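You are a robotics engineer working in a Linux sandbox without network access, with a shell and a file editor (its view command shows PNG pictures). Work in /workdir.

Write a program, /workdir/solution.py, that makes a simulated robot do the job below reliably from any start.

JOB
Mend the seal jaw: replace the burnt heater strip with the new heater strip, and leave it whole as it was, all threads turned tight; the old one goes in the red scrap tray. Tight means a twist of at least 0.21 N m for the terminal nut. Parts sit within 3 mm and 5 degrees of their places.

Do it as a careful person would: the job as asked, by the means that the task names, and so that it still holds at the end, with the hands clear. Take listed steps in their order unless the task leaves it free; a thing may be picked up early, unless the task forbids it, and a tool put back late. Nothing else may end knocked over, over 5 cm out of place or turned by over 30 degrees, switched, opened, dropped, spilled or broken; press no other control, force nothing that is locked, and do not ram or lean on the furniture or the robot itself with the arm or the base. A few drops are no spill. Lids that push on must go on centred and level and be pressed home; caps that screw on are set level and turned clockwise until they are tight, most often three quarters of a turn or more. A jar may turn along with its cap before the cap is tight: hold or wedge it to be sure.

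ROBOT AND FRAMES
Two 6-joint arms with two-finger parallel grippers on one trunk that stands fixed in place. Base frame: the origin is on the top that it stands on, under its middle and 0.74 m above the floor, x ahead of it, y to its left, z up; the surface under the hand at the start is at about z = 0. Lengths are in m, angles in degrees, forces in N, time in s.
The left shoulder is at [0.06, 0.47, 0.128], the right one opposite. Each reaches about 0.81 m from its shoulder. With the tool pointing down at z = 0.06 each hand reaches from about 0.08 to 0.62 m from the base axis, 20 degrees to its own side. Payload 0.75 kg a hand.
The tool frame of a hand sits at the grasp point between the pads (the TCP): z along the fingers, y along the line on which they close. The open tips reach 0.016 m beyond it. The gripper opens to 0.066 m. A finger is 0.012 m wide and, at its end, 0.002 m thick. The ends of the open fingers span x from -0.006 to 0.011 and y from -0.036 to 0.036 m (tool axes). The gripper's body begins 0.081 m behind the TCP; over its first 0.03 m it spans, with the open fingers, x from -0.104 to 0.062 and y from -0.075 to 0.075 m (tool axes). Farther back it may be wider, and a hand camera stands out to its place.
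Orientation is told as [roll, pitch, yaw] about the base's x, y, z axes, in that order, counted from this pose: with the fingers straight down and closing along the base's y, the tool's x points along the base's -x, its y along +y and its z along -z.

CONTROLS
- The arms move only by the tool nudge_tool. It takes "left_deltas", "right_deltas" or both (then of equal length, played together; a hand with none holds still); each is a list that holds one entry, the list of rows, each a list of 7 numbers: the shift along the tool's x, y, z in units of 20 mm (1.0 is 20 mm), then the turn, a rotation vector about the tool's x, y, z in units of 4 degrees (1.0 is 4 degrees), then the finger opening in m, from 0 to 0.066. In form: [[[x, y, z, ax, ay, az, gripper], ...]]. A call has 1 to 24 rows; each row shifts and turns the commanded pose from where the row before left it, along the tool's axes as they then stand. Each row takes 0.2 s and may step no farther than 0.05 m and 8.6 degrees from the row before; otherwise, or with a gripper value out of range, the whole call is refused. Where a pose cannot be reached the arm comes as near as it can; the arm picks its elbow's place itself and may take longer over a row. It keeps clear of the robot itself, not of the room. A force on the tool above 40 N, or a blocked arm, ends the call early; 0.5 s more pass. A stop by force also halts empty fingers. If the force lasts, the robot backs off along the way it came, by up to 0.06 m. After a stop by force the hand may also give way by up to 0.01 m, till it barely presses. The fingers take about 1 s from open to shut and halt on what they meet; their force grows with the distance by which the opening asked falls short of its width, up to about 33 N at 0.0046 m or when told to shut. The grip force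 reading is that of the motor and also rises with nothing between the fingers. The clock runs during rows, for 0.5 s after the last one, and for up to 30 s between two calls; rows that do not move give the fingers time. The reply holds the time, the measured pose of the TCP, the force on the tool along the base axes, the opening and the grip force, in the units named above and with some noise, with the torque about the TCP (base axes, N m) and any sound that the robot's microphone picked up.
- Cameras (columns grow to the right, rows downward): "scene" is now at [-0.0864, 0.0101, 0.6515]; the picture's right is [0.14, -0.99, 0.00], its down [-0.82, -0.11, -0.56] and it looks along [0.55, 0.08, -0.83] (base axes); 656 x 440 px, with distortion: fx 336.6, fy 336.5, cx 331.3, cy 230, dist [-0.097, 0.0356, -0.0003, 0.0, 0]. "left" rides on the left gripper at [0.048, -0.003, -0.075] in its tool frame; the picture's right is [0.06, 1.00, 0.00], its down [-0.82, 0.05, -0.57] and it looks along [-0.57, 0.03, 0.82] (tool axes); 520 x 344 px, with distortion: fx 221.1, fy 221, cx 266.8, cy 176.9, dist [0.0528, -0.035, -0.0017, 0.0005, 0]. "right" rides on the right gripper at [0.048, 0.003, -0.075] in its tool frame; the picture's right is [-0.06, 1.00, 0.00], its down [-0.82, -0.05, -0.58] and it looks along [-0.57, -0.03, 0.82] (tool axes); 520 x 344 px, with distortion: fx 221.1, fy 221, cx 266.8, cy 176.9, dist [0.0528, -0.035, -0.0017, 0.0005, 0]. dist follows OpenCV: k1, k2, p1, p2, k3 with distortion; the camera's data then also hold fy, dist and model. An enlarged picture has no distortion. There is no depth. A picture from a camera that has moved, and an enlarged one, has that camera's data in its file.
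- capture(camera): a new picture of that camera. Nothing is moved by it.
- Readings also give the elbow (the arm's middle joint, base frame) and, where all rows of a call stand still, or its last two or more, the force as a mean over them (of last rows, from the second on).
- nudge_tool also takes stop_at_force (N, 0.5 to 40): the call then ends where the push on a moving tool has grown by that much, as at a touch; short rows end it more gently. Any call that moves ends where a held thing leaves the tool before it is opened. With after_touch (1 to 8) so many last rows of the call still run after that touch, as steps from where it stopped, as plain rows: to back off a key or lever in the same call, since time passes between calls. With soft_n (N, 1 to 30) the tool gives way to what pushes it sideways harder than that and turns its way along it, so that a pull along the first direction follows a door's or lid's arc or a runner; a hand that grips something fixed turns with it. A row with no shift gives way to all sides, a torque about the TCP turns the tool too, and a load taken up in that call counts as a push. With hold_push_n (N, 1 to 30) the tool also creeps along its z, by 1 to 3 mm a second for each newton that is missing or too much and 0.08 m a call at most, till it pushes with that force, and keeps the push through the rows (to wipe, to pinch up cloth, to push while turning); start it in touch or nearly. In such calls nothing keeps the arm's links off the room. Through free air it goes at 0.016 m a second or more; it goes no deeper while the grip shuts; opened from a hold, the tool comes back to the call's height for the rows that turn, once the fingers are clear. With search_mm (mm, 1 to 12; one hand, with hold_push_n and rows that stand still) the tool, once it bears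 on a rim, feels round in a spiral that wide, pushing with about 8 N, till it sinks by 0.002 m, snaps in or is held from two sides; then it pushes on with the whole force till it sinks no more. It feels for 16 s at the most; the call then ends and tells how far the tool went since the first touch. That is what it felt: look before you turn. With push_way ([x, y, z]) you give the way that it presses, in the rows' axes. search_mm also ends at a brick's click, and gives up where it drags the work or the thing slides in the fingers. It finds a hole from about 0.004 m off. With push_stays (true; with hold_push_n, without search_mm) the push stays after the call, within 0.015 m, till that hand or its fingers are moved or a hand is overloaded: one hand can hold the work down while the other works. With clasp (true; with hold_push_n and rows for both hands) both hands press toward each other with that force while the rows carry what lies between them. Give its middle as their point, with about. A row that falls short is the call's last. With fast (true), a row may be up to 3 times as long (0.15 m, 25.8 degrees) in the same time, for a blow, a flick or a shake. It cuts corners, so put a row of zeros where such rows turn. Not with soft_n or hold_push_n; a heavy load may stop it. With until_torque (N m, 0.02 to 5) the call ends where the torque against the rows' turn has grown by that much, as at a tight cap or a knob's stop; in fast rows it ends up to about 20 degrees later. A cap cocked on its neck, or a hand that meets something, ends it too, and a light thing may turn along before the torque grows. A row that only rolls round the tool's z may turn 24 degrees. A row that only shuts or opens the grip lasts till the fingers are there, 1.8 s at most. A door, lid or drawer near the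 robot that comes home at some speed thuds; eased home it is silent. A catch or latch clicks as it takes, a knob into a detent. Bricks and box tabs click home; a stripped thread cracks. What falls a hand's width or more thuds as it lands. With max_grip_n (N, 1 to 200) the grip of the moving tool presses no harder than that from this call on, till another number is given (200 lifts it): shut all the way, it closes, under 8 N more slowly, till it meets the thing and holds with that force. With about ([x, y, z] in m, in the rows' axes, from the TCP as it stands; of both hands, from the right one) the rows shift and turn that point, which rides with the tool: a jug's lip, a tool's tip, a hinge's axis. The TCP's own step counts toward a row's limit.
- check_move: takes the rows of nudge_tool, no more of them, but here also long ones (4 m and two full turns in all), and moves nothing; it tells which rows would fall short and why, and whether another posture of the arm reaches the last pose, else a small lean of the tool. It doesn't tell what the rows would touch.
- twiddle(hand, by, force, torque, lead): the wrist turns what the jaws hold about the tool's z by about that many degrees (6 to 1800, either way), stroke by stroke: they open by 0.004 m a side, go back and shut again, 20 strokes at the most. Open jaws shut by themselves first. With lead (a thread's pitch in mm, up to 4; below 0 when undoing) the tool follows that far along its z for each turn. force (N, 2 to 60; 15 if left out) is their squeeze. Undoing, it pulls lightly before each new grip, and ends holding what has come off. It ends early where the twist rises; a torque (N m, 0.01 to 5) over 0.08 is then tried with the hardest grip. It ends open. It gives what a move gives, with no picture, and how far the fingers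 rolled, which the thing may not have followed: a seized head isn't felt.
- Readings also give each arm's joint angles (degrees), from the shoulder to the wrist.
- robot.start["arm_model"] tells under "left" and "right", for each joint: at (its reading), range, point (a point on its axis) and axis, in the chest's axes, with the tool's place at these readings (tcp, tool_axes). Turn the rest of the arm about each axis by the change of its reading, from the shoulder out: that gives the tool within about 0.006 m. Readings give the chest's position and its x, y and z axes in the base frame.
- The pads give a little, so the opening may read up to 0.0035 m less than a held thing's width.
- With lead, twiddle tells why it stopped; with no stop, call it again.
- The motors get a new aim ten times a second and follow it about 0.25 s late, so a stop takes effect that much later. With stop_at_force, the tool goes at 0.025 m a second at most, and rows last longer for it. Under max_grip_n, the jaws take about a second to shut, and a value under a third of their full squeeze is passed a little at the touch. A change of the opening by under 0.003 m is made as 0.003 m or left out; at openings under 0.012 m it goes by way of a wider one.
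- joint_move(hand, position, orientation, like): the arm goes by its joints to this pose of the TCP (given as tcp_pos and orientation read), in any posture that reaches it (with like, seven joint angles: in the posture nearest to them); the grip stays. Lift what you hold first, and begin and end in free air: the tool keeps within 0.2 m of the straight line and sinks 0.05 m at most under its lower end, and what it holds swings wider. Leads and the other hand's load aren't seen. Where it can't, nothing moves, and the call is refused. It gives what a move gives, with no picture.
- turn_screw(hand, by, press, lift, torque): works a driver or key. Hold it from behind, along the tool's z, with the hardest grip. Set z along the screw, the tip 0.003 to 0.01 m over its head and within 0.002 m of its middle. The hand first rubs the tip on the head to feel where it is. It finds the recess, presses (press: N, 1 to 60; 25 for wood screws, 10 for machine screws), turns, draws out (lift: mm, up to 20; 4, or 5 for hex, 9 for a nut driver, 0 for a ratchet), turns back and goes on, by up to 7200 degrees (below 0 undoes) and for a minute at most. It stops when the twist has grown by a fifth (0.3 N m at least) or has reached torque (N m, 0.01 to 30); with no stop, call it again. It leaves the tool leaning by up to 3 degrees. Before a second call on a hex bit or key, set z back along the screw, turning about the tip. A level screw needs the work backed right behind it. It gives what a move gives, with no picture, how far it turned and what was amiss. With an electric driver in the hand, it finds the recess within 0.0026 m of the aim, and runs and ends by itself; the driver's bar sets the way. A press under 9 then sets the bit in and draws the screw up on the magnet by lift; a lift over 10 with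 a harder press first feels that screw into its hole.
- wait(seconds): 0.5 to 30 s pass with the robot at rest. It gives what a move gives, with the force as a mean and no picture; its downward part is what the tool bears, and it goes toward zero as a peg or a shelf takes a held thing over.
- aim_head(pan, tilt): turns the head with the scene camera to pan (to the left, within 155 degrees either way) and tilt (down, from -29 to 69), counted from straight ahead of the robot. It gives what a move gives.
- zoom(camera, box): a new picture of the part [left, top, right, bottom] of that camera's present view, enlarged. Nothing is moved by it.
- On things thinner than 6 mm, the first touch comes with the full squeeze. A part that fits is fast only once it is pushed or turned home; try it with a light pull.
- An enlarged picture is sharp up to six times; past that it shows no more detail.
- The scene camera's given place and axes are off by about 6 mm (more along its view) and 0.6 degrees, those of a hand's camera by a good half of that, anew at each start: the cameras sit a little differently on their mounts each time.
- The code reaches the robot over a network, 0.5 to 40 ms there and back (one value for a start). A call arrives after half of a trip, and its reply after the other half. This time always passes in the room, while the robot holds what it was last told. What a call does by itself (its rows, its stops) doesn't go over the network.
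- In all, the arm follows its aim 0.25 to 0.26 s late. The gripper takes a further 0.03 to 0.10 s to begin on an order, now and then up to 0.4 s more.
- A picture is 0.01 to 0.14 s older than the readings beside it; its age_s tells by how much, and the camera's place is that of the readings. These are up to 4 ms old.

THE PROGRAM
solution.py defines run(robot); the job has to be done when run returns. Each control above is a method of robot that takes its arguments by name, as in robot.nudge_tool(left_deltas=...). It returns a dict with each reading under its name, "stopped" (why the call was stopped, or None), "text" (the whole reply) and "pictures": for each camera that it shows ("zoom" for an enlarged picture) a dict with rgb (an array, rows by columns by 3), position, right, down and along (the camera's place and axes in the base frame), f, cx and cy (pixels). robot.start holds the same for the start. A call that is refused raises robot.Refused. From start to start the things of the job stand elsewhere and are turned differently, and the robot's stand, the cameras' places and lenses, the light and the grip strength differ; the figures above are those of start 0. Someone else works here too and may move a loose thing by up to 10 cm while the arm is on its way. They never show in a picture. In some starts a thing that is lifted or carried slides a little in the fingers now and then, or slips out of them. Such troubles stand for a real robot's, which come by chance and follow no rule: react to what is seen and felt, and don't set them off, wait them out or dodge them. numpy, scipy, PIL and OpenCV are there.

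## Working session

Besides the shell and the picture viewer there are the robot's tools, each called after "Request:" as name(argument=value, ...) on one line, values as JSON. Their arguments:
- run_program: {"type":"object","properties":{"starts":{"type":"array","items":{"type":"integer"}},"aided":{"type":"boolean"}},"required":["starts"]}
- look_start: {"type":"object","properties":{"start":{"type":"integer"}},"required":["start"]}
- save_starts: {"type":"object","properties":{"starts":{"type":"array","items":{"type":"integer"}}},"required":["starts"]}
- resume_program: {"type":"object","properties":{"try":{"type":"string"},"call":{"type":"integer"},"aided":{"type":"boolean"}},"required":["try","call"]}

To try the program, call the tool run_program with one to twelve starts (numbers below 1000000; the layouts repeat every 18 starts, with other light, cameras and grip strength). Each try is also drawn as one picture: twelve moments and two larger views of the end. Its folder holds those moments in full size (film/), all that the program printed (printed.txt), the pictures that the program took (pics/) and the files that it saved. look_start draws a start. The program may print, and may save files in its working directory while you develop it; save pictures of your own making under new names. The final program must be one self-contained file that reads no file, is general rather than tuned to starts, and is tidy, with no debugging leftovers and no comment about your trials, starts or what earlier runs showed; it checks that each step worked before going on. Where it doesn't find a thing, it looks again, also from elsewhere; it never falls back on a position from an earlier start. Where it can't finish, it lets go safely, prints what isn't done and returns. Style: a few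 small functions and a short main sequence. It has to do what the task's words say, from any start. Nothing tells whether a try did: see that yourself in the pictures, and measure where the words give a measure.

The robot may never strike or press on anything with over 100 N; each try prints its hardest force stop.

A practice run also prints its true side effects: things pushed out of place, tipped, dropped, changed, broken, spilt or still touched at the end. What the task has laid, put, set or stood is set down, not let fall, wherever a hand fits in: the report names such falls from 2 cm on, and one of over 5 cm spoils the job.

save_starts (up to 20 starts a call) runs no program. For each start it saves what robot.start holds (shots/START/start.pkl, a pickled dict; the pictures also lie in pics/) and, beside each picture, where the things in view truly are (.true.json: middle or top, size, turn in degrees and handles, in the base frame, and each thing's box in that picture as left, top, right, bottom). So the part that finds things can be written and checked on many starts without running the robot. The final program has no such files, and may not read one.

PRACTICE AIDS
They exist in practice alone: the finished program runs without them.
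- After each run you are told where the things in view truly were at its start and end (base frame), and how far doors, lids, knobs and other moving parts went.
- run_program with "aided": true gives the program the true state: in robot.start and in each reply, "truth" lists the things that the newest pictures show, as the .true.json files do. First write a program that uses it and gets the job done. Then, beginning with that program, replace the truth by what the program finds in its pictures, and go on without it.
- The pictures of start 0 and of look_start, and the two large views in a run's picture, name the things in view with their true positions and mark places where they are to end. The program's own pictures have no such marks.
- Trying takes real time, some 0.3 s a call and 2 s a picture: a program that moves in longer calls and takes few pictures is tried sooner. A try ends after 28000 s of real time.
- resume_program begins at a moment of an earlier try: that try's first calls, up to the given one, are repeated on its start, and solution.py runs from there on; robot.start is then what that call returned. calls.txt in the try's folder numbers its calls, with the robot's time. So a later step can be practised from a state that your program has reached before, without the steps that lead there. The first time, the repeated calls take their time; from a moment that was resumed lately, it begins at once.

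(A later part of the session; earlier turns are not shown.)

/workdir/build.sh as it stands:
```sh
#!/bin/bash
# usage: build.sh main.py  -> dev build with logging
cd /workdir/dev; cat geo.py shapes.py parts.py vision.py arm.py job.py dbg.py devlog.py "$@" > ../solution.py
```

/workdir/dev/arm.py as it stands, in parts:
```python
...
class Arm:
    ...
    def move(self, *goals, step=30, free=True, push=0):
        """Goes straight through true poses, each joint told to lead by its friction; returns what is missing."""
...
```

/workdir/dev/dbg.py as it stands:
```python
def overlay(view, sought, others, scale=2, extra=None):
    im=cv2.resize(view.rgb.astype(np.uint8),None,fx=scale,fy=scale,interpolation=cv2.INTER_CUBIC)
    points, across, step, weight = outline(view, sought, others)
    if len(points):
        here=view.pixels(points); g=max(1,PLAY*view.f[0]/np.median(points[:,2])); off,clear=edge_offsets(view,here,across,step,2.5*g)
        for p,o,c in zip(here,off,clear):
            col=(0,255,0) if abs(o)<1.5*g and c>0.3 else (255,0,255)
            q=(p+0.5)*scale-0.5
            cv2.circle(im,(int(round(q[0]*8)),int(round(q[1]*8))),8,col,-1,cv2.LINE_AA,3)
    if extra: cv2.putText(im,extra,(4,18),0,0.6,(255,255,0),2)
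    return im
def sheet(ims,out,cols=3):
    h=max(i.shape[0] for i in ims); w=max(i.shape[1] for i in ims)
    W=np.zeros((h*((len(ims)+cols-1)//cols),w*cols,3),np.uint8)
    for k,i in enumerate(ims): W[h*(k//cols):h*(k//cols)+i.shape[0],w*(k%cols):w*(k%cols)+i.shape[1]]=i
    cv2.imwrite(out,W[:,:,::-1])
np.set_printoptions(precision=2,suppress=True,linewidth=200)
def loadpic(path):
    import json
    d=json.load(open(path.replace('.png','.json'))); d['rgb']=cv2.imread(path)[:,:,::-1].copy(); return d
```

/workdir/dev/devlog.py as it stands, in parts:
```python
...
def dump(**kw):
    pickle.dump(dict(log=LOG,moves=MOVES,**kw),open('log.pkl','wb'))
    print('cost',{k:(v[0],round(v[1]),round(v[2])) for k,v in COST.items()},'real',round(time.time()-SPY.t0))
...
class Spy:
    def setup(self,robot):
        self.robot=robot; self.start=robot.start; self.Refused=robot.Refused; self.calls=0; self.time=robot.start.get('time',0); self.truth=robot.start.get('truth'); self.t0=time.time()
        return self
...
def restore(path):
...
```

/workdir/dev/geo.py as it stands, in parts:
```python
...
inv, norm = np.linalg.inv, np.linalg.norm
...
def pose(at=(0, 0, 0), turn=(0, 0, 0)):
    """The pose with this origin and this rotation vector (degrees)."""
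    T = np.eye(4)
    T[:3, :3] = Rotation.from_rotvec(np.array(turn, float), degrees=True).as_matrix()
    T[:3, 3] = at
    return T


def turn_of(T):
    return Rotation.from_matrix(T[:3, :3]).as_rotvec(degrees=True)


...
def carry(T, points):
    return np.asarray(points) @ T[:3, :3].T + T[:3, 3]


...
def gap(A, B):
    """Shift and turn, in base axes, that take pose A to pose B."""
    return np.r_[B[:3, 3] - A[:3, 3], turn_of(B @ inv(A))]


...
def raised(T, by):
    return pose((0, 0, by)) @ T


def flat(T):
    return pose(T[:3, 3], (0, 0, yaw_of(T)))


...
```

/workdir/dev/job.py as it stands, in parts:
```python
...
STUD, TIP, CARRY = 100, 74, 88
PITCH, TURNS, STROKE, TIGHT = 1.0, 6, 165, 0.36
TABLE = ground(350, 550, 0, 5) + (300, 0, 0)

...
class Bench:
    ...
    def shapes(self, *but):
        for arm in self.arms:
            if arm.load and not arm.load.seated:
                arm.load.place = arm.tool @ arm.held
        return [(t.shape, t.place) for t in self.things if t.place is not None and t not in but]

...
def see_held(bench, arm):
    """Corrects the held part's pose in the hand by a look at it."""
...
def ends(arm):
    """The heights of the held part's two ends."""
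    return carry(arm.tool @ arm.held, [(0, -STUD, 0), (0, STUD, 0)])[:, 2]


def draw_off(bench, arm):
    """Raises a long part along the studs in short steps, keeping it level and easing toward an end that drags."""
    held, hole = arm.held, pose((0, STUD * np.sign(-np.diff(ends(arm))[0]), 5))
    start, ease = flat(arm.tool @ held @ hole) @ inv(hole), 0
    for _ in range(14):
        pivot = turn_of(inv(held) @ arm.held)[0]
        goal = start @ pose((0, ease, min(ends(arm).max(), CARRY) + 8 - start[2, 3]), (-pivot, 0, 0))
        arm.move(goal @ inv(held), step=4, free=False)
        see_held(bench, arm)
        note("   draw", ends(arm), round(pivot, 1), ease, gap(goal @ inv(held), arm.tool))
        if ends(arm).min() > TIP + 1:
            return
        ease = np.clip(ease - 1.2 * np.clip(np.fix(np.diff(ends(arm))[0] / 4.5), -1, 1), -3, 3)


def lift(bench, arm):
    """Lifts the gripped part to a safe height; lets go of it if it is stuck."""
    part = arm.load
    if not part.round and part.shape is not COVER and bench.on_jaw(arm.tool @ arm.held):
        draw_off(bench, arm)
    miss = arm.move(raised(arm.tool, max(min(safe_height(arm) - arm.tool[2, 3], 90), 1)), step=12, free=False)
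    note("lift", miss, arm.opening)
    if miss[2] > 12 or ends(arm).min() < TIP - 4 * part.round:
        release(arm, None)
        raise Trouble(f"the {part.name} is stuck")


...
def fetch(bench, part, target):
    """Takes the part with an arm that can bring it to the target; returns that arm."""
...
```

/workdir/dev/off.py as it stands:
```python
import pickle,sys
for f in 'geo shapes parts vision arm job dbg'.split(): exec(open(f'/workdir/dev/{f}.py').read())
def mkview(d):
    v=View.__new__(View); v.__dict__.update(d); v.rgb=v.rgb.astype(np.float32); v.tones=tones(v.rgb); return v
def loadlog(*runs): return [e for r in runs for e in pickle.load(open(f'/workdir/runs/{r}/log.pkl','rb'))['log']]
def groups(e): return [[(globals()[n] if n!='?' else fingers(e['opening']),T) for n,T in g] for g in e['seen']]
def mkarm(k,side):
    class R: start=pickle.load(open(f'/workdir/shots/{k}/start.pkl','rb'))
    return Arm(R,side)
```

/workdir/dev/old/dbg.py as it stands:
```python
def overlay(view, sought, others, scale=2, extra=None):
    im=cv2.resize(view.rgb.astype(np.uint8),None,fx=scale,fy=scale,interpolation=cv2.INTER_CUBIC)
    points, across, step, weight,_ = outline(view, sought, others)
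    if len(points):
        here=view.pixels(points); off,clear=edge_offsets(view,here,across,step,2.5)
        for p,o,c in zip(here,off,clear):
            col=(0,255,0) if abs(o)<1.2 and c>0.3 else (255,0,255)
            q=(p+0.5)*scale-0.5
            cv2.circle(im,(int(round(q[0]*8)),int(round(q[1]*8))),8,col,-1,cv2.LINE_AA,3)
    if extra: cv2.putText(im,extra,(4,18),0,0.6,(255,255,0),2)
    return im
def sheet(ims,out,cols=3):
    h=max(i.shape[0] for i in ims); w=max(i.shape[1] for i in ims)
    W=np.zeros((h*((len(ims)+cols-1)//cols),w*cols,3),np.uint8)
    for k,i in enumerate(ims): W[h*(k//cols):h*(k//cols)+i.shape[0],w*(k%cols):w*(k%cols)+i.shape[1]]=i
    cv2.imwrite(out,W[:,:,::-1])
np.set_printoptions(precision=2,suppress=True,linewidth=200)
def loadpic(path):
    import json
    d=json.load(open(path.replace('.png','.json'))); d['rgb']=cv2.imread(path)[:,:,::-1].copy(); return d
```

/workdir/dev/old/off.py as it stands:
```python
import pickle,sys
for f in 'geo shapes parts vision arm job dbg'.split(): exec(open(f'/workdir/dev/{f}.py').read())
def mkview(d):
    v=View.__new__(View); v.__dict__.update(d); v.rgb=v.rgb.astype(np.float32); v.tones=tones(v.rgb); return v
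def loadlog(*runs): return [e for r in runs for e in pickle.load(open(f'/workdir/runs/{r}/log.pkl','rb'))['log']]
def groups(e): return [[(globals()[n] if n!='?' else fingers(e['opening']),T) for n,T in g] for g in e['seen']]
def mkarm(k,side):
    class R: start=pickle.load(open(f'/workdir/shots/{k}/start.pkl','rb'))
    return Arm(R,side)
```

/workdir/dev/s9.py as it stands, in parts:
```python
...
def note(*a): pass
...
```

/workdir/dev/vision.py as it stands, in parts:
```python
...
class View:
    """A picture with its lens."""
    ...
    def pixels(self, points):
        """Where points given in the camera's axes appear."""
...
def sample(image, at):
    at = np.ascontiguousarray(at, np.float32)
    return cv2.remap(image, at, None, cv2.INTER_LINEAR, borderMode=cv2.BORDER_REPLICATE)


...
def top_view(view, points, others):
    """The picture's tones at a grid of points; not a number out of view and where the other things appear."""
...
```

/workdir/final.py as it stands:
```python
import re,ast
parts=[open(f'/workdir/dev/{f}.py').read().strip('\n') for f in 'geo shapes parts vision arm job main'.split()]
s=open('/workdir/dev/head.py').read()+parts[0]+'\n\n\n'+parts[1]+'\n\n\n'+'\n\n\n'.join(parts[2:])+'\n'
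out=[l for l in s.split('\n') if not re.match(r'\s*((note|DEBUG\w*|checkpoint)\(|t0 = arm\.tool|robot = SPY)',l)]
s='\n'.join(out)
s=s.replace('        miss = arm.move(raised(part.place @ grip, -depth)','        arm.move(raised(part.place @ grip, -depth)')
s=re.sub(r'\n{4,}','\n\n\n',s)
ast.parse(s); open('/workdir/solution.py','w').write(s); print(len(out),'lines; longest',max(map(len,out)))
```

```bash
cd /workdir/dev; cat s9.py | head -60; ls ../shots | tr '\n' ' '; grep -h "^fetch" ../runs/030*/notes.txt ../runs/025*/notes.txt| awk '{k=$0; gsub(/[][]/,"",k); print k}' | awk '{n=NF; a=$(n-2); b=$(n-1); l=sqrt(a*a+b*b)*1.0; s=""; for(i=2;i<=n-3;i++) s=s" "$i; printf "%s %d\n", s, l}' | sort | uniq -c
```

```text
exec(open('/workdir/dev/off.py').read())
import glob,collections,re,os
def note(*a): pass
src=open('job.py').read()
for a in sys.argv[1:]:
    old,new=a.split('=>'); assert old in src,old; src=src.replace(old,new)
exec(src)
rng=np.random.default_rng(0); ims=[]; C=collections.defaultdict(collections.Counter); seen=set()
for r in sorted(glob.glob('../runs/030_*')+glob.glob('../runs/028_*')):
    k=int(r.split('start')[1])%18
    if k in seen: continue
    seen.add(k)
    sts=sorted(glob.glob(r+'/state*.pkl'),key=lambda p:int(re.findall(r'state(\d+)',p)[0])); st=pickle.load(open(sts[1],'rb'))
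    class R: start=pickle.load(open(f'/workdir/shots/{k}/start.pkl','rb'))
    b=Bench(R); b.clutter=cv2.erode(st['clutter'],cv2.getStructuringElement(cv2.MORPH_ELLIPSE,(11,11))); T={t.name:t for t in b.things}
    for n,d in st['things'].items(): T[n].__dict__.update(d)
    def trial(p,label,n=24):
        home=p.place; taken=cv2.erode(st['clutter'],np.ones((19,19)))
        taken[stamp(np.zeros_like(taken),p.shape,home,TABLE[0,0])>0]=0
        for t in b.things:
            if t is not p and (t is b.jaw or not b.on_jaw(t.place)): stamp(taken,t.shape,t.place,TABLE[0,0])
        done=0
        for _ in range(400):
            a,d=rng.uniform(0,7),rng.uniform(55,100); p.place=shifted(home,np.r_[d*np.cos(a),d*np.sin(a),0])
            if (stamp(np.zeros_like(taken),p.shape,p.place,TABLE[0,0])&taken).any(): continue
            w=choose_grip(b,p,p.place,b.seat(p))
            if w and clearance(b,p,*w)>2: res='plain'
            else:
                w=odd_grip(b,p); res='far' if not w else 'odd' if clearance(b,p,*w)>1 else 'tight' if clearance(b,p,*w)>-3 else 'crowded'
            C[label][res]+=1; done+=1
            if res in('far','crowded'): print(k,label,res,p.place[:2,3].round(),round(yaw_of(p.place)),w and clearance(b,p,*w).round(1))
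            if done==n: break
        p.place=home
    seat=b.seat(b.new); w=choose_grip(b,b.new,b.new.place,seat)
    if not w:
        trial(b.new,'new first'); b.new.place=free_spot(b,b.new,choose_grip(b,b.new,b.new.place),choose_grip(b,b.new,seat))
    for i in (5,3,4,2,1,0):
        p=b.stack[i]; w=choose_grip(b,p,p.place); p.seated=False; p.taken=True; p.place=free_spot(b,p,w)
    im=np.full((*b.clutter.shape,3),180,np.uint8); im[b.clutter>0]=(200,120,120)
    for t in b.things: im[stamp(np.zeros_like(b.clutter),t.shape,t.place,TABLE[0,0])>0]=(0,255,255) if t is b.new else (0,0,255) if t in b.stack else (60,60,60)
    im=cv2.resize(im[::-1,::-1].copy(),None,fx=2,fy=2); cv2.putText(im,str(k),(4,20),0,0.8,(255,255,0),2); ims.append(im)
    b.burnt.place=raised(b.tray.place,4)
    for p in [b.new]+b.stack:
        trial(p,p.name.split()[-1],12 if p.round else 24); p.place=b.seat(p)
for k,c in C.items(): print(k,dict(c))
sheet(ims,'/workdir/pics/m.png',4)
0 1 10 11 12 13 14 15 16 17 2 3 4 5 6 7 8 9      13  burnt strip left 0
      9  burnt strip left 13
      3  burnt strip left 17
      1  burnt strip left 4
      3  burnt strip left 8
     25  cover left 0
      1  cover left 8
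     29  cover right 0
     17  frame left 0
      1  frame left 8
     29  frame right 0
     36  left bush left 0
      5  left bush right 0
     39  left nut left 0
      3  left nut right 0
      1  new strip left 4
     22  new strip right 0
      2  new strip right 4
     39  right bush right 0
      1  right bush right 5
      2  right bush right 6
     38  right nut right 0
      1  right nut right 3
      1  right nut right 5
      1  right nut right 6
      1  right nut right 7
```

```bash
cd /workdir/runs; python3 - <<'E'
import glob,re
for r in sorted(glob.glob('030*')+glob.glob('028*')+glob.glob('029*')+glob.glob('035*')):
    try: L=open(r+'/notes.txt').read().split('\n')
    except: continue
    cur=None
    for l in L:
        if l.startswith('fetch'): cur=l; D=[]
        if l.startswith('   draw'): D.append([float(v) for v in re.findall(r'-?\d+\.?\d*',l)])
        if l.startswith('lift') and cur and D:
            print(r,r and int(r.split('start')[1])%18,cur[6:44].ljust(38),len(D),'end',D[-1][:2],'maxdiff',round(max(abs(d[0]-d[1]) for d in D),1),'pivot',D[-1][2],'meanmiss',round(sum(d[6] for d in D)/len(D),1)); D=[]
E
```

```text
028_start0 0 frame left [ -3.14  -3.14 -89.96]      4 end [78.38, 79.45] maxdiff 2.5 pivot -0.0 meanmiss -1.0
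028_start0 0 burnt strip left [ -3.14  -3.14 -89.96 6 end [77.14, 78.64] maxdiff 2.3 pivot 0.9 meanmiss -2.1
028_start12 12 frame left [ -0.  -0. -90.]            5 end [79.68, 80.24] maxdiff 2.5 pivot -0.0 meanmiss -2.3
028_start12 12 burnt strip left [ -0.  -0. -90.]      7 end [82.09, 83.07] maxdiff 1.6 pivot 0.5 meanmiss -2.1
028_start12 12 frame left [ -0.  -0. -90.]            1 end [84.19, 83.5] maxdiff 0.7 pivot -0.0 meanmiss 0.9
028_start15 15 frame right [ 0. -0. 90.]              5 end [80.9, 80.95] maxdiff 1.2 pivot -0.3 meanmiss -1.9
028_start15 15 burnt strip left [ -3.14  -3.14 -89.96 14 end [68.07, 69.83] maxdiff 3.2 pivot 1.0 meanmiss -6.4
028_start16 16 frame right [ 0. -0. 90.]              4 end [77.55, 77.23] maxdiff 1.1 pivot -0.2 meanmiss -1.0
028_start16 16 burnt strip left [ -9.42  -9.42 -89.64 10 end [75.18, 77.35] maxdiff 2.6 pivot 0.7 meanmiss -4.7
028_start3 3 frame right [ 0. -0. 90.]              5 end [80.93, 78.83] maxdiff 2.1 pivot 0.6 meanmiss -1.0
028_start3 3 burnt strip left [-12.56 -12.56 -89.36 14 end [65.45, 68.2] maxdiff 17.6 pivot 16.0 meanmiss -7.4
028_start4 4 frame right [ 0. -0. 90.]              5 end [80.04, 79.32] maxdiff 1.3 pivot -0.3 meanmiss -2.0
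028_start4 4 burnt strip left [ -0.  -0. -90.]      12 end [80.22, 82.34] maxdiff 2.9 pivot 0.7 meanmiss -5.8
030_start18 0 frame left [ -6.28  -6.28 -89.84]      4 end [78.01, 79.7] maxdiff 1.7 pivot 0.2 meanmiss -0.3
030_start18 0 burnt strip left [ -6.28  -6.28 -89.84 6 end [80.27, 80.13] maxdiff 3.6 pivot 1.2 meanmiss -1.8
030_start19 1 frame right [ 0. -0. 90.]              4 end [77.0, 77.37] maxdiff 1.1 pivot -0.2 meanmiss -0.6
030_start19 1 burnt strip left [ -9.42  -9.42 -89.64 10 end [76.47, 78.35] maxdiff 2.4 pivot 0.6 meanmiss -5.0
030_start20 2 frame left [ -0.  -0. -90.]            6 end [79.09, 80.0] maxdiff 1.7 pivot 0.2 meanmiss -3.0
030_start20 2 burnt strip left [ -0.  -0. -90.]      5 end [75.54, 76.13] maxdiff 2.3 pivot 0.8 meanmiss -1.3
030_start23 5 frame left [ -0.  -0. -90.]            5 end [80.84, 82.23] maxdiff 1.4 pivot -0.2 meanmiss -1.8
030_start23 5 burnt strip left [ -0.  -0. -90.]      7 end [81.06, 81.42] maxdiff 1.9 pivot 0.8 meanmiss -2.5
030_start23 5 new strip right [ 0. -0. 90.]          1 end [76.98, 76.25] maxdiff 0.7 pivot 0.0 meanmiss -2.5
030_start25 7 frame right [ 0. -0. 90.]              5 end [75.96, 77.24] maxdiff 1.9 pivot -0.4 meanmiss -2.8
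030_start25 7 burnt strip left [ -0.  -0. -90.]      8 end [78.02, 79.17] maxdiff 2.0 pivot 0.6 meanmiss -3.9
030_start26 8 frame right [ 0. -0. 90.]              4 end [80.06, 79.21] maxdiff 1.2 pivot -0.2 meanmiss -0.5
030_start26 8 burnt strip left [ -0.  -0. -90.]      8 end [77.11, 78.6] maxdiff 1.8 pivot 0.1 meanmiss -3.8
030_start27 9 frame right [ 0. -0. 90.]              5 end [81.98, 81.64] maxdiff 0.7 pivot -0.1 meanmiss -1.2
030_start27 9 burnt strip left [-12.56 -12.56 -89.36 14 end [52.71, 54.82] maxdiff 7.9 pivot 4.4 meanmiss -7.8
030_start27 9 frame right [ 0. -0. 90.]              1 end [83.21, 82.33] maxdiff 0.9 pivot -0.0 meanmiss -0.8
030_start28 10 frame right [ 0. -0. 90.]              5 end [81.54, 81.19] maxdiff 0.8 pivot -0.1 meanmiss -1.6
030_start28 10 burnt strip left [ -0.  -0. -90.]      13 end [78.21, 79.8] maxdiff 2.1 pivot 0.6 meanmiss -5.4
030_start29 11 frame left [ -0.  -0. -90.]            5 end [80.72, 81.74] maxdiff 1.3 pivot 0.2 meanmiss -1.8
030_start29 11 burnt strip left [ -0.  -0. -90.]      6 end [77.76, 78.18] maxdiff 2.1 pivot 0.8 meanmiss -1.7
030_start31 13 frame right [ 0. -0. 90.]              5 end [77.21, 76.99] maxdiff 1.7 pivot -0.2 meanmiss -2.1
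030_start31 13 burnt strip left [-12.56 -12.56 -89.36 14 end [65.01, 66.93] maxdiff 4.5 pivot 1.0 meanmiss -7.1
030_start32 14 frame left [ -0.  -0. -90.]            5 end [78.49, 79.39] maxdiff 3.0 pivot 0.2 meanmiss -3.0
030_start32 14 burnt strip left [ -0.  -0. -90.]      7 end [76.07, 76.69] maxdiff 2.4 pivot 0.5 meanmiss -3.4
030_start35 17 frame right [ 0. -0. 90.]              4 end [81.84, 81.72] maxdiff 0.8 pivot -0.3 meanmiss 0.2
030_start35 17 burnt strip left [ -9.42  -9.42 -89.64 10 end [77.68, 78.62] maxdiff 2.7 pivot 1.0 meanmiss -4.7
035_start110 2 frame left [ -0.  -0. -90.]            6 end [80.88, 81.93] maxdiff 2.5 pivot 0.2 meanmiss -3.2
035_start110 2 burnt strip left [ -0.  -0. -90.]      8 end [79.05, 80.5] maxdiff 2.6 pivot 1.0 meanmiss -3.8
035_start111 3 frame right [ 0. -0. 90.]              4 end [79.2, 78.41] maxdiff 8.8 pivot -2.6 meanmiss -1.7
035_start111 3 burnt strip left [-12.56 -12.56 -89.36 14 end [48.84, 51.41] maxdiff 3.2 pivot 0.9 meanmiss -8.2
035_start113 5 frame left [ -0.  -0. -90.]            5 end [75.64, 75.71] maxdiff 1.4 pivot 0.1 meanmiss -2.6
035_start113 5 burnt strip left [ -0.  -0. -90.]      9 end [78.39, 79.13] maxdiff 1.4 pivot 0.5 meanmiss -3.9
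035_start115 7 frame right [ 0. -0. 90.]              4 end [83.13, 83.77] maxdiff 1.4 pivot -0.3 meanmiss 0.8
035_start115 7 burnt strip left [ -0.  -0. -90.]      8 end [77.35, 78.35] maxdiff 2.0 pivot 0.6 meanmiss -3.7
035_start121 13 frame right [ 0. -0. 90.]              3 end [79.95, 78.21] maxdiff 6.2 pivot -1.8 meanmiss -1.8
035_start121 13 burnt strip left [-12.56 -12.56 -89.36 14 end [38.87, 39.17] maxdiff 6.1 pivot 4.2 meanmiss -9.1
```

```bash
cd /workdir/runs; for r in 035_start121 030_start27 035_start111 028_start3 028_start15 030_start28; do grep -H "^==.*take_off cover" $r/notes.txt | cut -c1-80; done
cd /workdir/dev; python3 - <<'E'
s=open('job.py').read()
s=s.replace("min(ends(arm).max(), CARRY) + 8 - start[2, 3])","min(ends(arm).max(), CARRY) + LEAD - start[2, 3])")
s=s.replace("arm.move(goal @ inv(held), step=4, free=False)","arm.move(goal @ inv(held), step=4, free=False, push=-PULL)")
s=s.replace("PITCH, TURNS, STROKE, TIGHT = 1.0, 6, 165, 0.36","PITCH, TURNS, STROKE, TIGHT = 1.0, 6, 165, 0.36\nLEAD, PULL = 5, 2.5")
open('job.py','w').write(s)
E
cat > e26.py <<'E'
def run(robot):
    robot=SPY.setup(robot); bench=restore(STATE); T=bench.T
    try:
        arm=fetch(bench,bench.burnt,raised(bench.tray.place,4))
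    except Trouble as t: print(t)
    finally:
        print("".join(l[:200] for l in open("notes.txt") if not l.startswith("  ["))); dump()
E
```

```text
035_start121/notes.txt:== 465 t=585.9 take_off cover [('seal cover', [0.405, -0.
030_start27/notes.txt:== 249 t=352.4 take_off cover [('seal cover', [0.166, -0.2
035_start111/notes.txt:== 453 t=581.0 take_off cover [('seal cover', [0.32, -0.3
028_start3/notes.txt:== 255 t=355.6 take_off cover [('seal cover', [0.367, -0.12
028_start15/notes.txt:== 226 t=341.6 take_off cover [('seal cover', [0.2, -0.089
030_start28/notes.txt:== 215 t=330.5 take_off cover [('seal cover', [0.147, -0.1
```

```bash
cd /workdir; echo "STATE='/workdir/runs/030_start27/state249.pkl'" > dev/st.py; ./build.sh st.py e26.py
```

```text
(no output)
```

Request:
resume_program(try="030_start27", call=249, aided=true)

```text
start 27: the program ran to its end; ended at 411 s after 71 calls; force stops 0; side effects: sj burnt is still touched; picture: runs/038_start27/film.png
truly, at the start (base frame, m): new heater strip middle [0.193, -0.158, 0.005], turned 115.0 degrees; seal cover middle [0.3, -0.1, 0.047], turned -90.0 degrees; clamp frame middle [0.3, -0.1, 0.05], turned -90.0 degrees; ceramic bush middle [0.3, 0.0, 0.06], turned -90.0 degrees; terminal nut middle [0.3, 0.0, 0.073], turned -90.0 degrees; terminal nut middle [0.3, -0.2, 0.073], turned -90.0 degrees; red scrap tray top [0.41, 0.18, 0.004], turned -90.0 degrees; red scrap tray middle [0.41, 0.18, 0.015], turned -90.0 degrees; leaflet middle [0.577, -0.207, 0.133], turned -92.0 degrees
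truly, at the end (base frame, m): new heater strip middle [0.193, -0.158, 0.005], turned 115.0 degrees; seal cover middle [0.166, -0.266, 0.011], turned -61.0 degrees; clamp frame middle [0.394, -0.262, 0.013], turned -102.0 degrees; ceramic bush middle [0.298, 0.112, 0.006], turned -90.0 degrees; ceramic bush middle [0.354, -0.3, 0.006], turned -90.0 degrees; terminal nut middle [0.396, -0.159, 0.008], turned 31.0 degrees; terminal nut middle [0.297, -0.316, 0.008], turned 40.0 degrees; burnt heater strip middle [0.298, -0.097, 0.087], turned -90.0 degrees; red scrap tray top [0.41, 0.18, 0.004], turned -90.0 degrees; leaflet middle [0.577, -0.207, 0.133], turned -92.0 degrees; red scrap tray middle [0.41, 0.18, 0.015], turned -90.0 degrees
fetch burnt strip left [-12.56 -12.56 -89.36]
touch 1.030834294532383 [ 0.03  0.91  1.13 -0.2  -0.03  0.06]
shut burnt strip 13.299999999999999 [-0.19  0.   18.62] [-0.11 -0.3  -0.11]
   draw [41.44 42.71] -0.0 0 [ 0.01 -0.15  0.87 -0.   -0.14  0.09]
   draw [44.44 44.82] 0.4 0.0 [-0.09 -1.08 -2.9   0.07 -0.03  0.06]
   draw [46.67 47.52] 0.4 0.0 [-0.59  0.21 -2.59  0.21  0.06  0.03]
   draw [51.   51.41] 0.4 0.0 [-0.36 -0.73 -1.32  0.04 -0.03  0.07]
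   draw [51.37 52.36] 0.5 0.0 [-0.55  0.66 -4.47  0.32  0.06  0.14]
   draw [48.74 49.47] 0.5 0.0 [-0.48  0.57 -8.24  0.18 -0.03  0.16]
   draw [54.8  54.55] 0.5 0.0 [ 0.15 -0.67  0.21 -0.19 -0.12  0.2 ]
   draw [62.07 61.79] 0.6 0.0 [ 0.19 -0.03  2.18 -0.07 -0.13  0.32]
   draw [66.63 67.2 ] 0.6 0.0 [-0.37  0.76 -0.17  0.13  0.06  0.18]
   draw [68.01 68.89] 0.7 0.0 [-0.64  0.54 -3.68  0.26  0.05  0.18]
   draw [70.72 70.98] 0.6 0.0 [-0.03  0.03 -3.    0.05 -0.13  0.15]
   draw [72.8  73.45] 0.7 0.0 [-0.51  0.51 -2.77  0.18  0.05  0.2 ]
   draw [76.66 77.44] 0.7 0.0 [-0.69  0.4  -1.34  0.19  0.15  0.18]
lift [ 0.94 -2.4   6.05 -0.71 -0.17 -0.07] 13.299999999999999

cost {'nudge_tool': (26, 66, 59), 'capture': (15, 14, 0), 'zoom': (30, 17, 0)} real 111
```

```bash
cd /workdir/dev; python3 - <<'E'
s=open('job.py').read()
s=s.replace("\nLEAD, PULL = 5, 2.5","")
old=s[s.index("def draw_off"):s.index("def lift(")]
new='''def draw_off(bench, arm):
    """Raises a long part along the studs in short steps, keeping it level and easing toward an end that drags."""
    held, hole = arm.held, pose((0, STUD * np.sign(-np.diff(ends(arm))[0]), 5))
    start, ease, pull = flat(arm.tool @ held @ hole) @ inv(hole), 0, 2
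    for _ in range(14):
        pivot = turn_of(inv(held) @ arm.held)[0]
        goal = start @ pose((0, ease, min(ends(arm).max(), CARRY) + 6 - start[2, 3]), (-pivot, 0, 0))
        short = arm.move(goal @ inv(held), step=4, free=False, push=-pull)[2]
        see_held(bench, arm)
        note("   draw", ends(arm), round(pivot, 1), ease, gap(goal @ inv(held), arm.tool), pull)
        if ends(arm).min() > TIP + 1:
            return
        ease = np.clip(ease - 1.2 * np.clip(np.fix(np.diff(ends(arm))[0] / 4.5), -1, 1), -3, 3)
        pull = np.clip(pull + 0.25 * short, 1, 6)


'''
s=s.replace(old,new); open('job.py','w').write(s)
E
cd /workdir; ./build.sh st.py e26.py
```

```text
(no output)
```

Request:
resume_program(try="030_start27", call=249, aided=true)

```text
start 27: the program ran to its end; ended at 397 s after 51 calls; force stops 0; side effects: sj burnt is still touched; picture: runs/039_start27/film.png
truly, at the start (base frame, m): new heater strip middle [0.193, -0.158, 0.005], turned 115.0 degrees; seal cover middle [0.3, -0.1, 0.047], turned -90.0 degrees; clamp frame middle [0.3, -0.1, 0.05], turned -90.0 degrees; ceramic bush middle [0.3, 0.0, 0.06], turned -90.0 degrees; terminal nut middle [0.3, 0.0, 0.073], turned -90.0 degrees; terminal nut middle [0.3, -0.2, 0.073], turned -90.0 degrees; red scrap tray top [0.41, 0.18, 0.004], turned -90.0 degrees; red scrap tray middle [0.41, 0.18, 0.015], turned -90.0 degrees; leaflet middle [0.577, -0.207, 0.133], turned -92.0 degrees
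truly, at the end (base frame, m): new heater strip middle [0.193, -0.158, 0.005], turned 115.0 degrees; seal cover middle [0.166, -0.266, 0.011], turned -61.0 degrees; clamp frame middle [0.394, -0.262, 0.013], turned -102.0 degrees; ceramic bush middle [0.298, 0.112, 0.006], turned -90.0 degrees; ceramic bush middle [0.354, -0.3, 0.006], turned -90.0 degrees; terminal nut middle [0.396, -0.159, 0.008], turned 31.0 degrees; terminal nut middle [0.297, -0.316, 0.008], turned 40.0 degrees; burnt heater strip middle [0.299, -0.101, 0.091], turned -90.0 degrees; red scrap tray top [0.41, 0.18, 0.004], turned -90.0 degrees; leaflet middle [0.577, -0.207, 0.133], turned -92.0 degrees; red scrap tray middle [0.41, 0.18, 0.015], turned -90.0 degrees
fetch burnt strip left [-12.56 -12.56 -89.36]
touch 1.443840342132475 [ 0.49 -0.08  1.54 -0.57 -0.25  0.21]
shut burnt strip 13.299999999999999 [ 0.89  0.   18.74] [-0.81 -0.3  -0.11]
   draw [38.89 41.84] -0.0 0 [-0.08  0.48 -2.51  0.34 -0.09  0.04] 2
   draw [44.91 45.89] 0.5 0.0 [-0.31 -0.02 -2.39  0.15  0.03  0.01] 2.627616689490086
   draw [48.35 49.09] 0.6 0.0 [ 0.21 -0.68 -3.35  0.08 -0.07  0.14] 3.2242972099538196
   draw [52.09 52.32] 0.8 0.0 [ 0.53 -1.14 -3.16  0.01 -0.16  0.18] 4.062261225168031
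   draw [54.75 55.67] 0.8 0.0 [ 0.14 -0.06 -3.36  0.27  0.03  0.13] 4.853004698113123
   draw [61.39 60.7 ] 0.8 0.0 [-0.25  0.51 -0.97 -0.24 -0.24 -0.08] 5.694205154585811
   draw [68.55 68.06] 0.9 0.0 [ 0.31 -0.83  0.6  -0.19 -0.05 -0.12] 5.936488502405902
   draw [83.51 80.78] 0.9 0.0 [ 0.01 -1.72  7.27 -0.75 -0.52 -0.03] 5.785492061906224
lift [ 0.46 -0.5   4.06 -0.2  -0.09  0.02] 13.299999999999999

cost {'nudge_tool': (21, 48, 45), 'capture': (10, 9, 0), 'zoom': (20, 11, 0)} real 76
```

```bash
cd /workdir; echo "STATE='/workdir/runs/035_start121/state465.pkl'" > dev/st.py; ./build.sh st.py e26.py
```

```text
(no output)
```

Request:
resume_program(try="035_start121", call=465, aided=true)

```text
start 121: the program ran to its end; ended at 631 s after 50 calls; force stops 0; side effects: sj burnt is still touched; picture: runs/040_start121/film.png
truly, at the start (base frame, m): new heater strip middle [0.204, -0.191, 0.005], turned -114.0 degrees; seal cover middle [0.3, -0.1, 0.047], turned -90.0 degrees; clamp frame middle [0.3, -0.1, 0.05], turned -90.0 degrees; ceramic bush middle [0.3, 0.0, 0.06], turned -90.0 degrees; ceramic bush middle [0.3, -0.2, 0.06], turned -90.0 degrees; terminal nut middle [0.3, 0.0, 0.073], turned -90.0 degrees; terminal nut middle [0.3, -0.2, 0.073], turned -90.0 degrees; red scrap tray top [0.41, 0.18, 0.004], turned -90.0 degrees; leaflet middle [0.572, -0.205, 0.133], turned -83.0 degrees; red scrap tray middle [0.41, 0.18, 0.015], turned -90.0 degrees
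truly, at the end (base frame, m): new heater strip middle [0.204, -0.191, 0.005], turned -114.0 degrees; seal cover middle [0.405, -0.212, 0.011], turned -89.0 degrees; clamp frame middle [0.354, -0.429, 0.004], turned -179.0 degrees; ceramic bush middle [0.332, 0.048, 0.009], turned -55.0 degrees; ceramic bush middle [0.302, -0.313, 0.006], turned -90.0 degrees; terminal nut middle [0.297, 0.116, 0.008], turned -116.0 degrees; terminal nut middle [0.319, -0.375, 0.008], turned 57.0 degrees; burnt heater strip middle [0.3, -0.1, 0.094], turned -90.0 degrees; red scrap tray top [0.41, 0.18, 0.004], turned -90.0 degrees; leaflet middle [0.572, -0.205, 0.133], turned -83.0 degrees; red scrap tray middle [0.41, 0.18, 0.015], turned -90.0 degrees
fetch burnt strip left [-12.56 -12.56 -89.36]
touch 1.3259123283993048 [ 0.06 -0.15  1.41 -0.54 -0.1   0.18]
shut burnt strip 13.299999999999999 [ 0.92  0.   18.59] [-0.51 -0.19 -0.11]
   draw [39.24 41.4 ] -0.0 0 [-0.14  0.38 -2.56  0.15 -0.17  0.1 ] 2
   draw [44.69 45.73] 0.5 0.0 [ 0.16 -0.37 -2.36  0.12 -0.19  0.1 ] 2.6403976267959077
   draw [46.83 47.85] 0.6 0.0 [ 0.18 -0.12 -4.6   0.29  0.    0.16] 3.2294015935368865
   draw [55.33 55.23] 0.6 0.0 [ 0.29 -0.85  1.11 -0.1  -0.2   0.13] 4.3788949527465615
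   draw [60.71 60.99] 0.7 0.0 [ 0.43 -0.91 -0.78  0.07 -0.1   0.04] 4.1007829856810485
   draw [66.93 66.73] 0.7 0.0 [ 0.56 -0.94 -0.42 -0.02 -0.29  0.11] 4.295849341823056
   draw [72.49 72.24] 0.7 0.0 [ 0.4  -0.35 -0.79 -0.06 -0.1  -0.01] 4.40119597047469
   draw [80.47 80.42] 0.7 0.0 [ 0.54 -0.5   1.76 -0.07 -0.19 -0.04] 4.598856370586438
lift [ 0.24 -0.54 -1.48 -0.2  -0.01  0.14] 13.299999999999999

cost {'nudge_tool': (20, 55, 45), 'capture': (10, 9, 0), 'zoom': (20, 12, 0)} real 85
```

```bash
cd /workdir; echo "STATE='/workdir/runs/035_start111/state453.pkl'" > dev/st.py; ./build.sh st.py e26.py
```

```text
(no output)
```

Request:
resume_program(try="035_start111", call=453, aided=true)

```text
start 111: the program ran to its end; ended at 622 s after 50 calls; force stops 0; side effects: sj burnt is still touched; picture: runs/041_start111/film.png
truly, at the start (base frame, m): new heater strip middle [0.213, -0.291, 0.005], turned 44.0 degrees; seal cover middle [0.2, -0.1, 0.047], turned -90.0 degrees; clamp frame middle [0.2, -0.1, 0.05], turned -90.0 degrees; terminal nut middle [0.2, 0.0, 0.073], turned -90.0 degrees; terminal nut middle [0.2, -0.2, 0.073], turned -90.0 degrees; red scrap tray top [0.31, 0.18, 0.004], turned -90.0 degrees; leaflet middle [0.522, -0.058, 0.133], turned -87.0 degrees; red scrap tray middle [0.31, 0.18, 0.015], turned -90.0 degrees
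truly, at the end (base frame, m): new heater strip middle [0.213, -0.291, 0.005], turned 44.0 degrees; seal cover middle [0.32, -0.357, 0.011], turned -90.0 degrees; clamp frame middle [0.356, -0.123, 0.004], turned -90.0 degrees; ceramic bush middle [0.289, -0.161, 0.006], turned -90.0 degrees; terminal nut middle [0.215, 0.109, 0.008], turned -105.0 degrees; terminal nut middle [0.385, -0.301, 0.008], turned 42.0 degrees; burnt heater strip middle [0.201, -0.101, 0.091], turned -90.0 degrees; red scrap tray top [0.31, 0.18, 0.004], turned -90.0 degrees; leaflet middle [0.522, -0.058, 0.133], turned -87.0 degrees; red scrap tray middle [0.31, 0.18, 0.015], turned -90.0 degrees
fetch burnt strip left [ -9.42  -9.42 -89.64]
touch 1.731846687250986 [-0.18 -0.8   1.73 -0.57 -0.18  0.03]
shut burnt strip 13.100000000000001 [ 1.37  0.   18.49] [-0.23  0.39  0.52]
   draw [43.24 44.36] 0.0 0 [ 0.28 -0.61  0.73 -0.18 -0.07 -0.08] 2
   draw [45.68 47.17] 0.5 0.0 [-0.36  0.53 -3.7   0.42  0.04 -0.12] 1.8171823646721208
   draw [51.63 51.41] 0.5 0.0 [ 0.64 -0.57 -1.51 -0.08  0.03 -0.03] 2.7428619444161235
   draw [55.64 55.82] 0.5 0.0 [ 0.59 -0.25 -1.78  0.04 -0.06 -0.04] 3.1194116092671287
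   draw [62.56 62.71] 0.5 0.0 [ 0.53 -0.86  0.74 -0.06  0.05 -0.12] 3.565531015126666
   draw [66.14 66.43] 0.6 0.0 [ 0.7  -0.98 -2.56  0.05 -0.05 -0.03] 3.379733727344565
   draw [73.47 72.67] 0.7 0.0 [ 0.66 -0.77  0.52 -0.22 -0.05 -0.06] 4.020641984261811
   draw [82.79 80.55] 0.7 0.0 [ 1.12 -1.25  2.06 -0.63 -0.15 -0.08] 3.8910031386439385
lift [-0.05  0.4   3.23 -0.1  -0.    0.05] 13.100000000000001

cost {'nudge_tool': (20, 54, 41), 'capture': (10, 9, 0), 'zoom': (20, 11, 0)} real 81
```

```bash
cd /workdir; python3 final.py; diff dev/old/v31/job.py dev/job.py; ls runs | tail -4
```

```text
1268 lines; longest 132
462c462
<     start, ease = flat(arm.tool @ held @ hole) @ inv(hole), 0
---
>     start, ease, pull = flat(arm.tool @ held @ hole) @ inv(hole), 0, 2
465,466c465,466
<         goal = start @ pose((0, ease, min(ends(arm).max(), CARRY) + 8 - start[2, 3]), (-pivot, 0, 0))
<         arm.move(goal @ inv(held), step=4, free=False)
---
>         goal = start @ pose((0, ease, min(ends(arm).max(), CARRY) + 6 - start[2, 3]), (-pivot, 0, 0))
>         short = arm.move(goal @ inv(held), step=4, free=False, push=-pull)[2]
468c468
<         note("   draw", ends(arm), round(pivot, 1), ease, gap(goal @ inv(held), arm.tool))
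---
>         note("   draw", ends(arm), round(pivot, 1), ease, gap(goal @ inv(held), arm.tool), pull)
471a472
>         pull = np.clip(pull + 0.25 * short, 1, 6)
038_start27
039_start27
040_start121
041_start111
```

```bash
cd /workdir/dev; cat > t33.py <<'E'
exec(open('off.py').read())
import glob,re
ims=[]
for r in sorted(glob.glob('../runs/035_*')+glob.glob('../runs/030_*'))[::2]:
    sts=sorted(glob.glob(r+'/state*.pkl'),key=lambda p:int(re.findall(r'state(\d+)',p)[0])); st=pickle.load(open(sts[1],'rb'))
    class R: start=pickle.load(open('/workdir/shots/0/start.pkl','rb'))
    b=Bench(R); T={t.name:t for t in b.things}
    for n,d in st['things'].items(): T[n].__dict__.update(d)
    pics=sorted(glob.glob(r+'/pics/*scene.png')); view=View(loadpic(pics[2])); view.told=view.told@st.get('head',pose())
    eye=inv(view.told); points=carry(eye,TABLE)
    image=top_view(view,points,[(s,eye@P) for s,P in b.shapes()])
    image=np.nan_to_num(image-np.nanmedian(image,axis=(0,1)))
    odd=((image[...,0]<-0.8)|(norm(image[...,1:],axis=-1)>0.09)).astype(np.uint8)
    big=cv2.morphologyEx(cv2.morphologyEx(odd,cv2.MORPH_CLOSE,np.ones((3,3))),cv2.MORPH_OPEN,np.ones((13,13)))
    rgb=sample(view.rgb,view.pixels(points.reshape(-1,3)).reshape(*points.shape[:2],2)).astype(np.uint8)
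    m=np.dstack([odd*120+big*130]*3).astype(np.uint8)
    ims.append(cv2.resize(np.vstack([rgb[::-1,::-1],m[::-1,::-1]]),None,fx=1.4,fy=1.4))
sheet(ims,'../pics/m.png',5)
E
python3 t33.py
```

```text
(no output)
```

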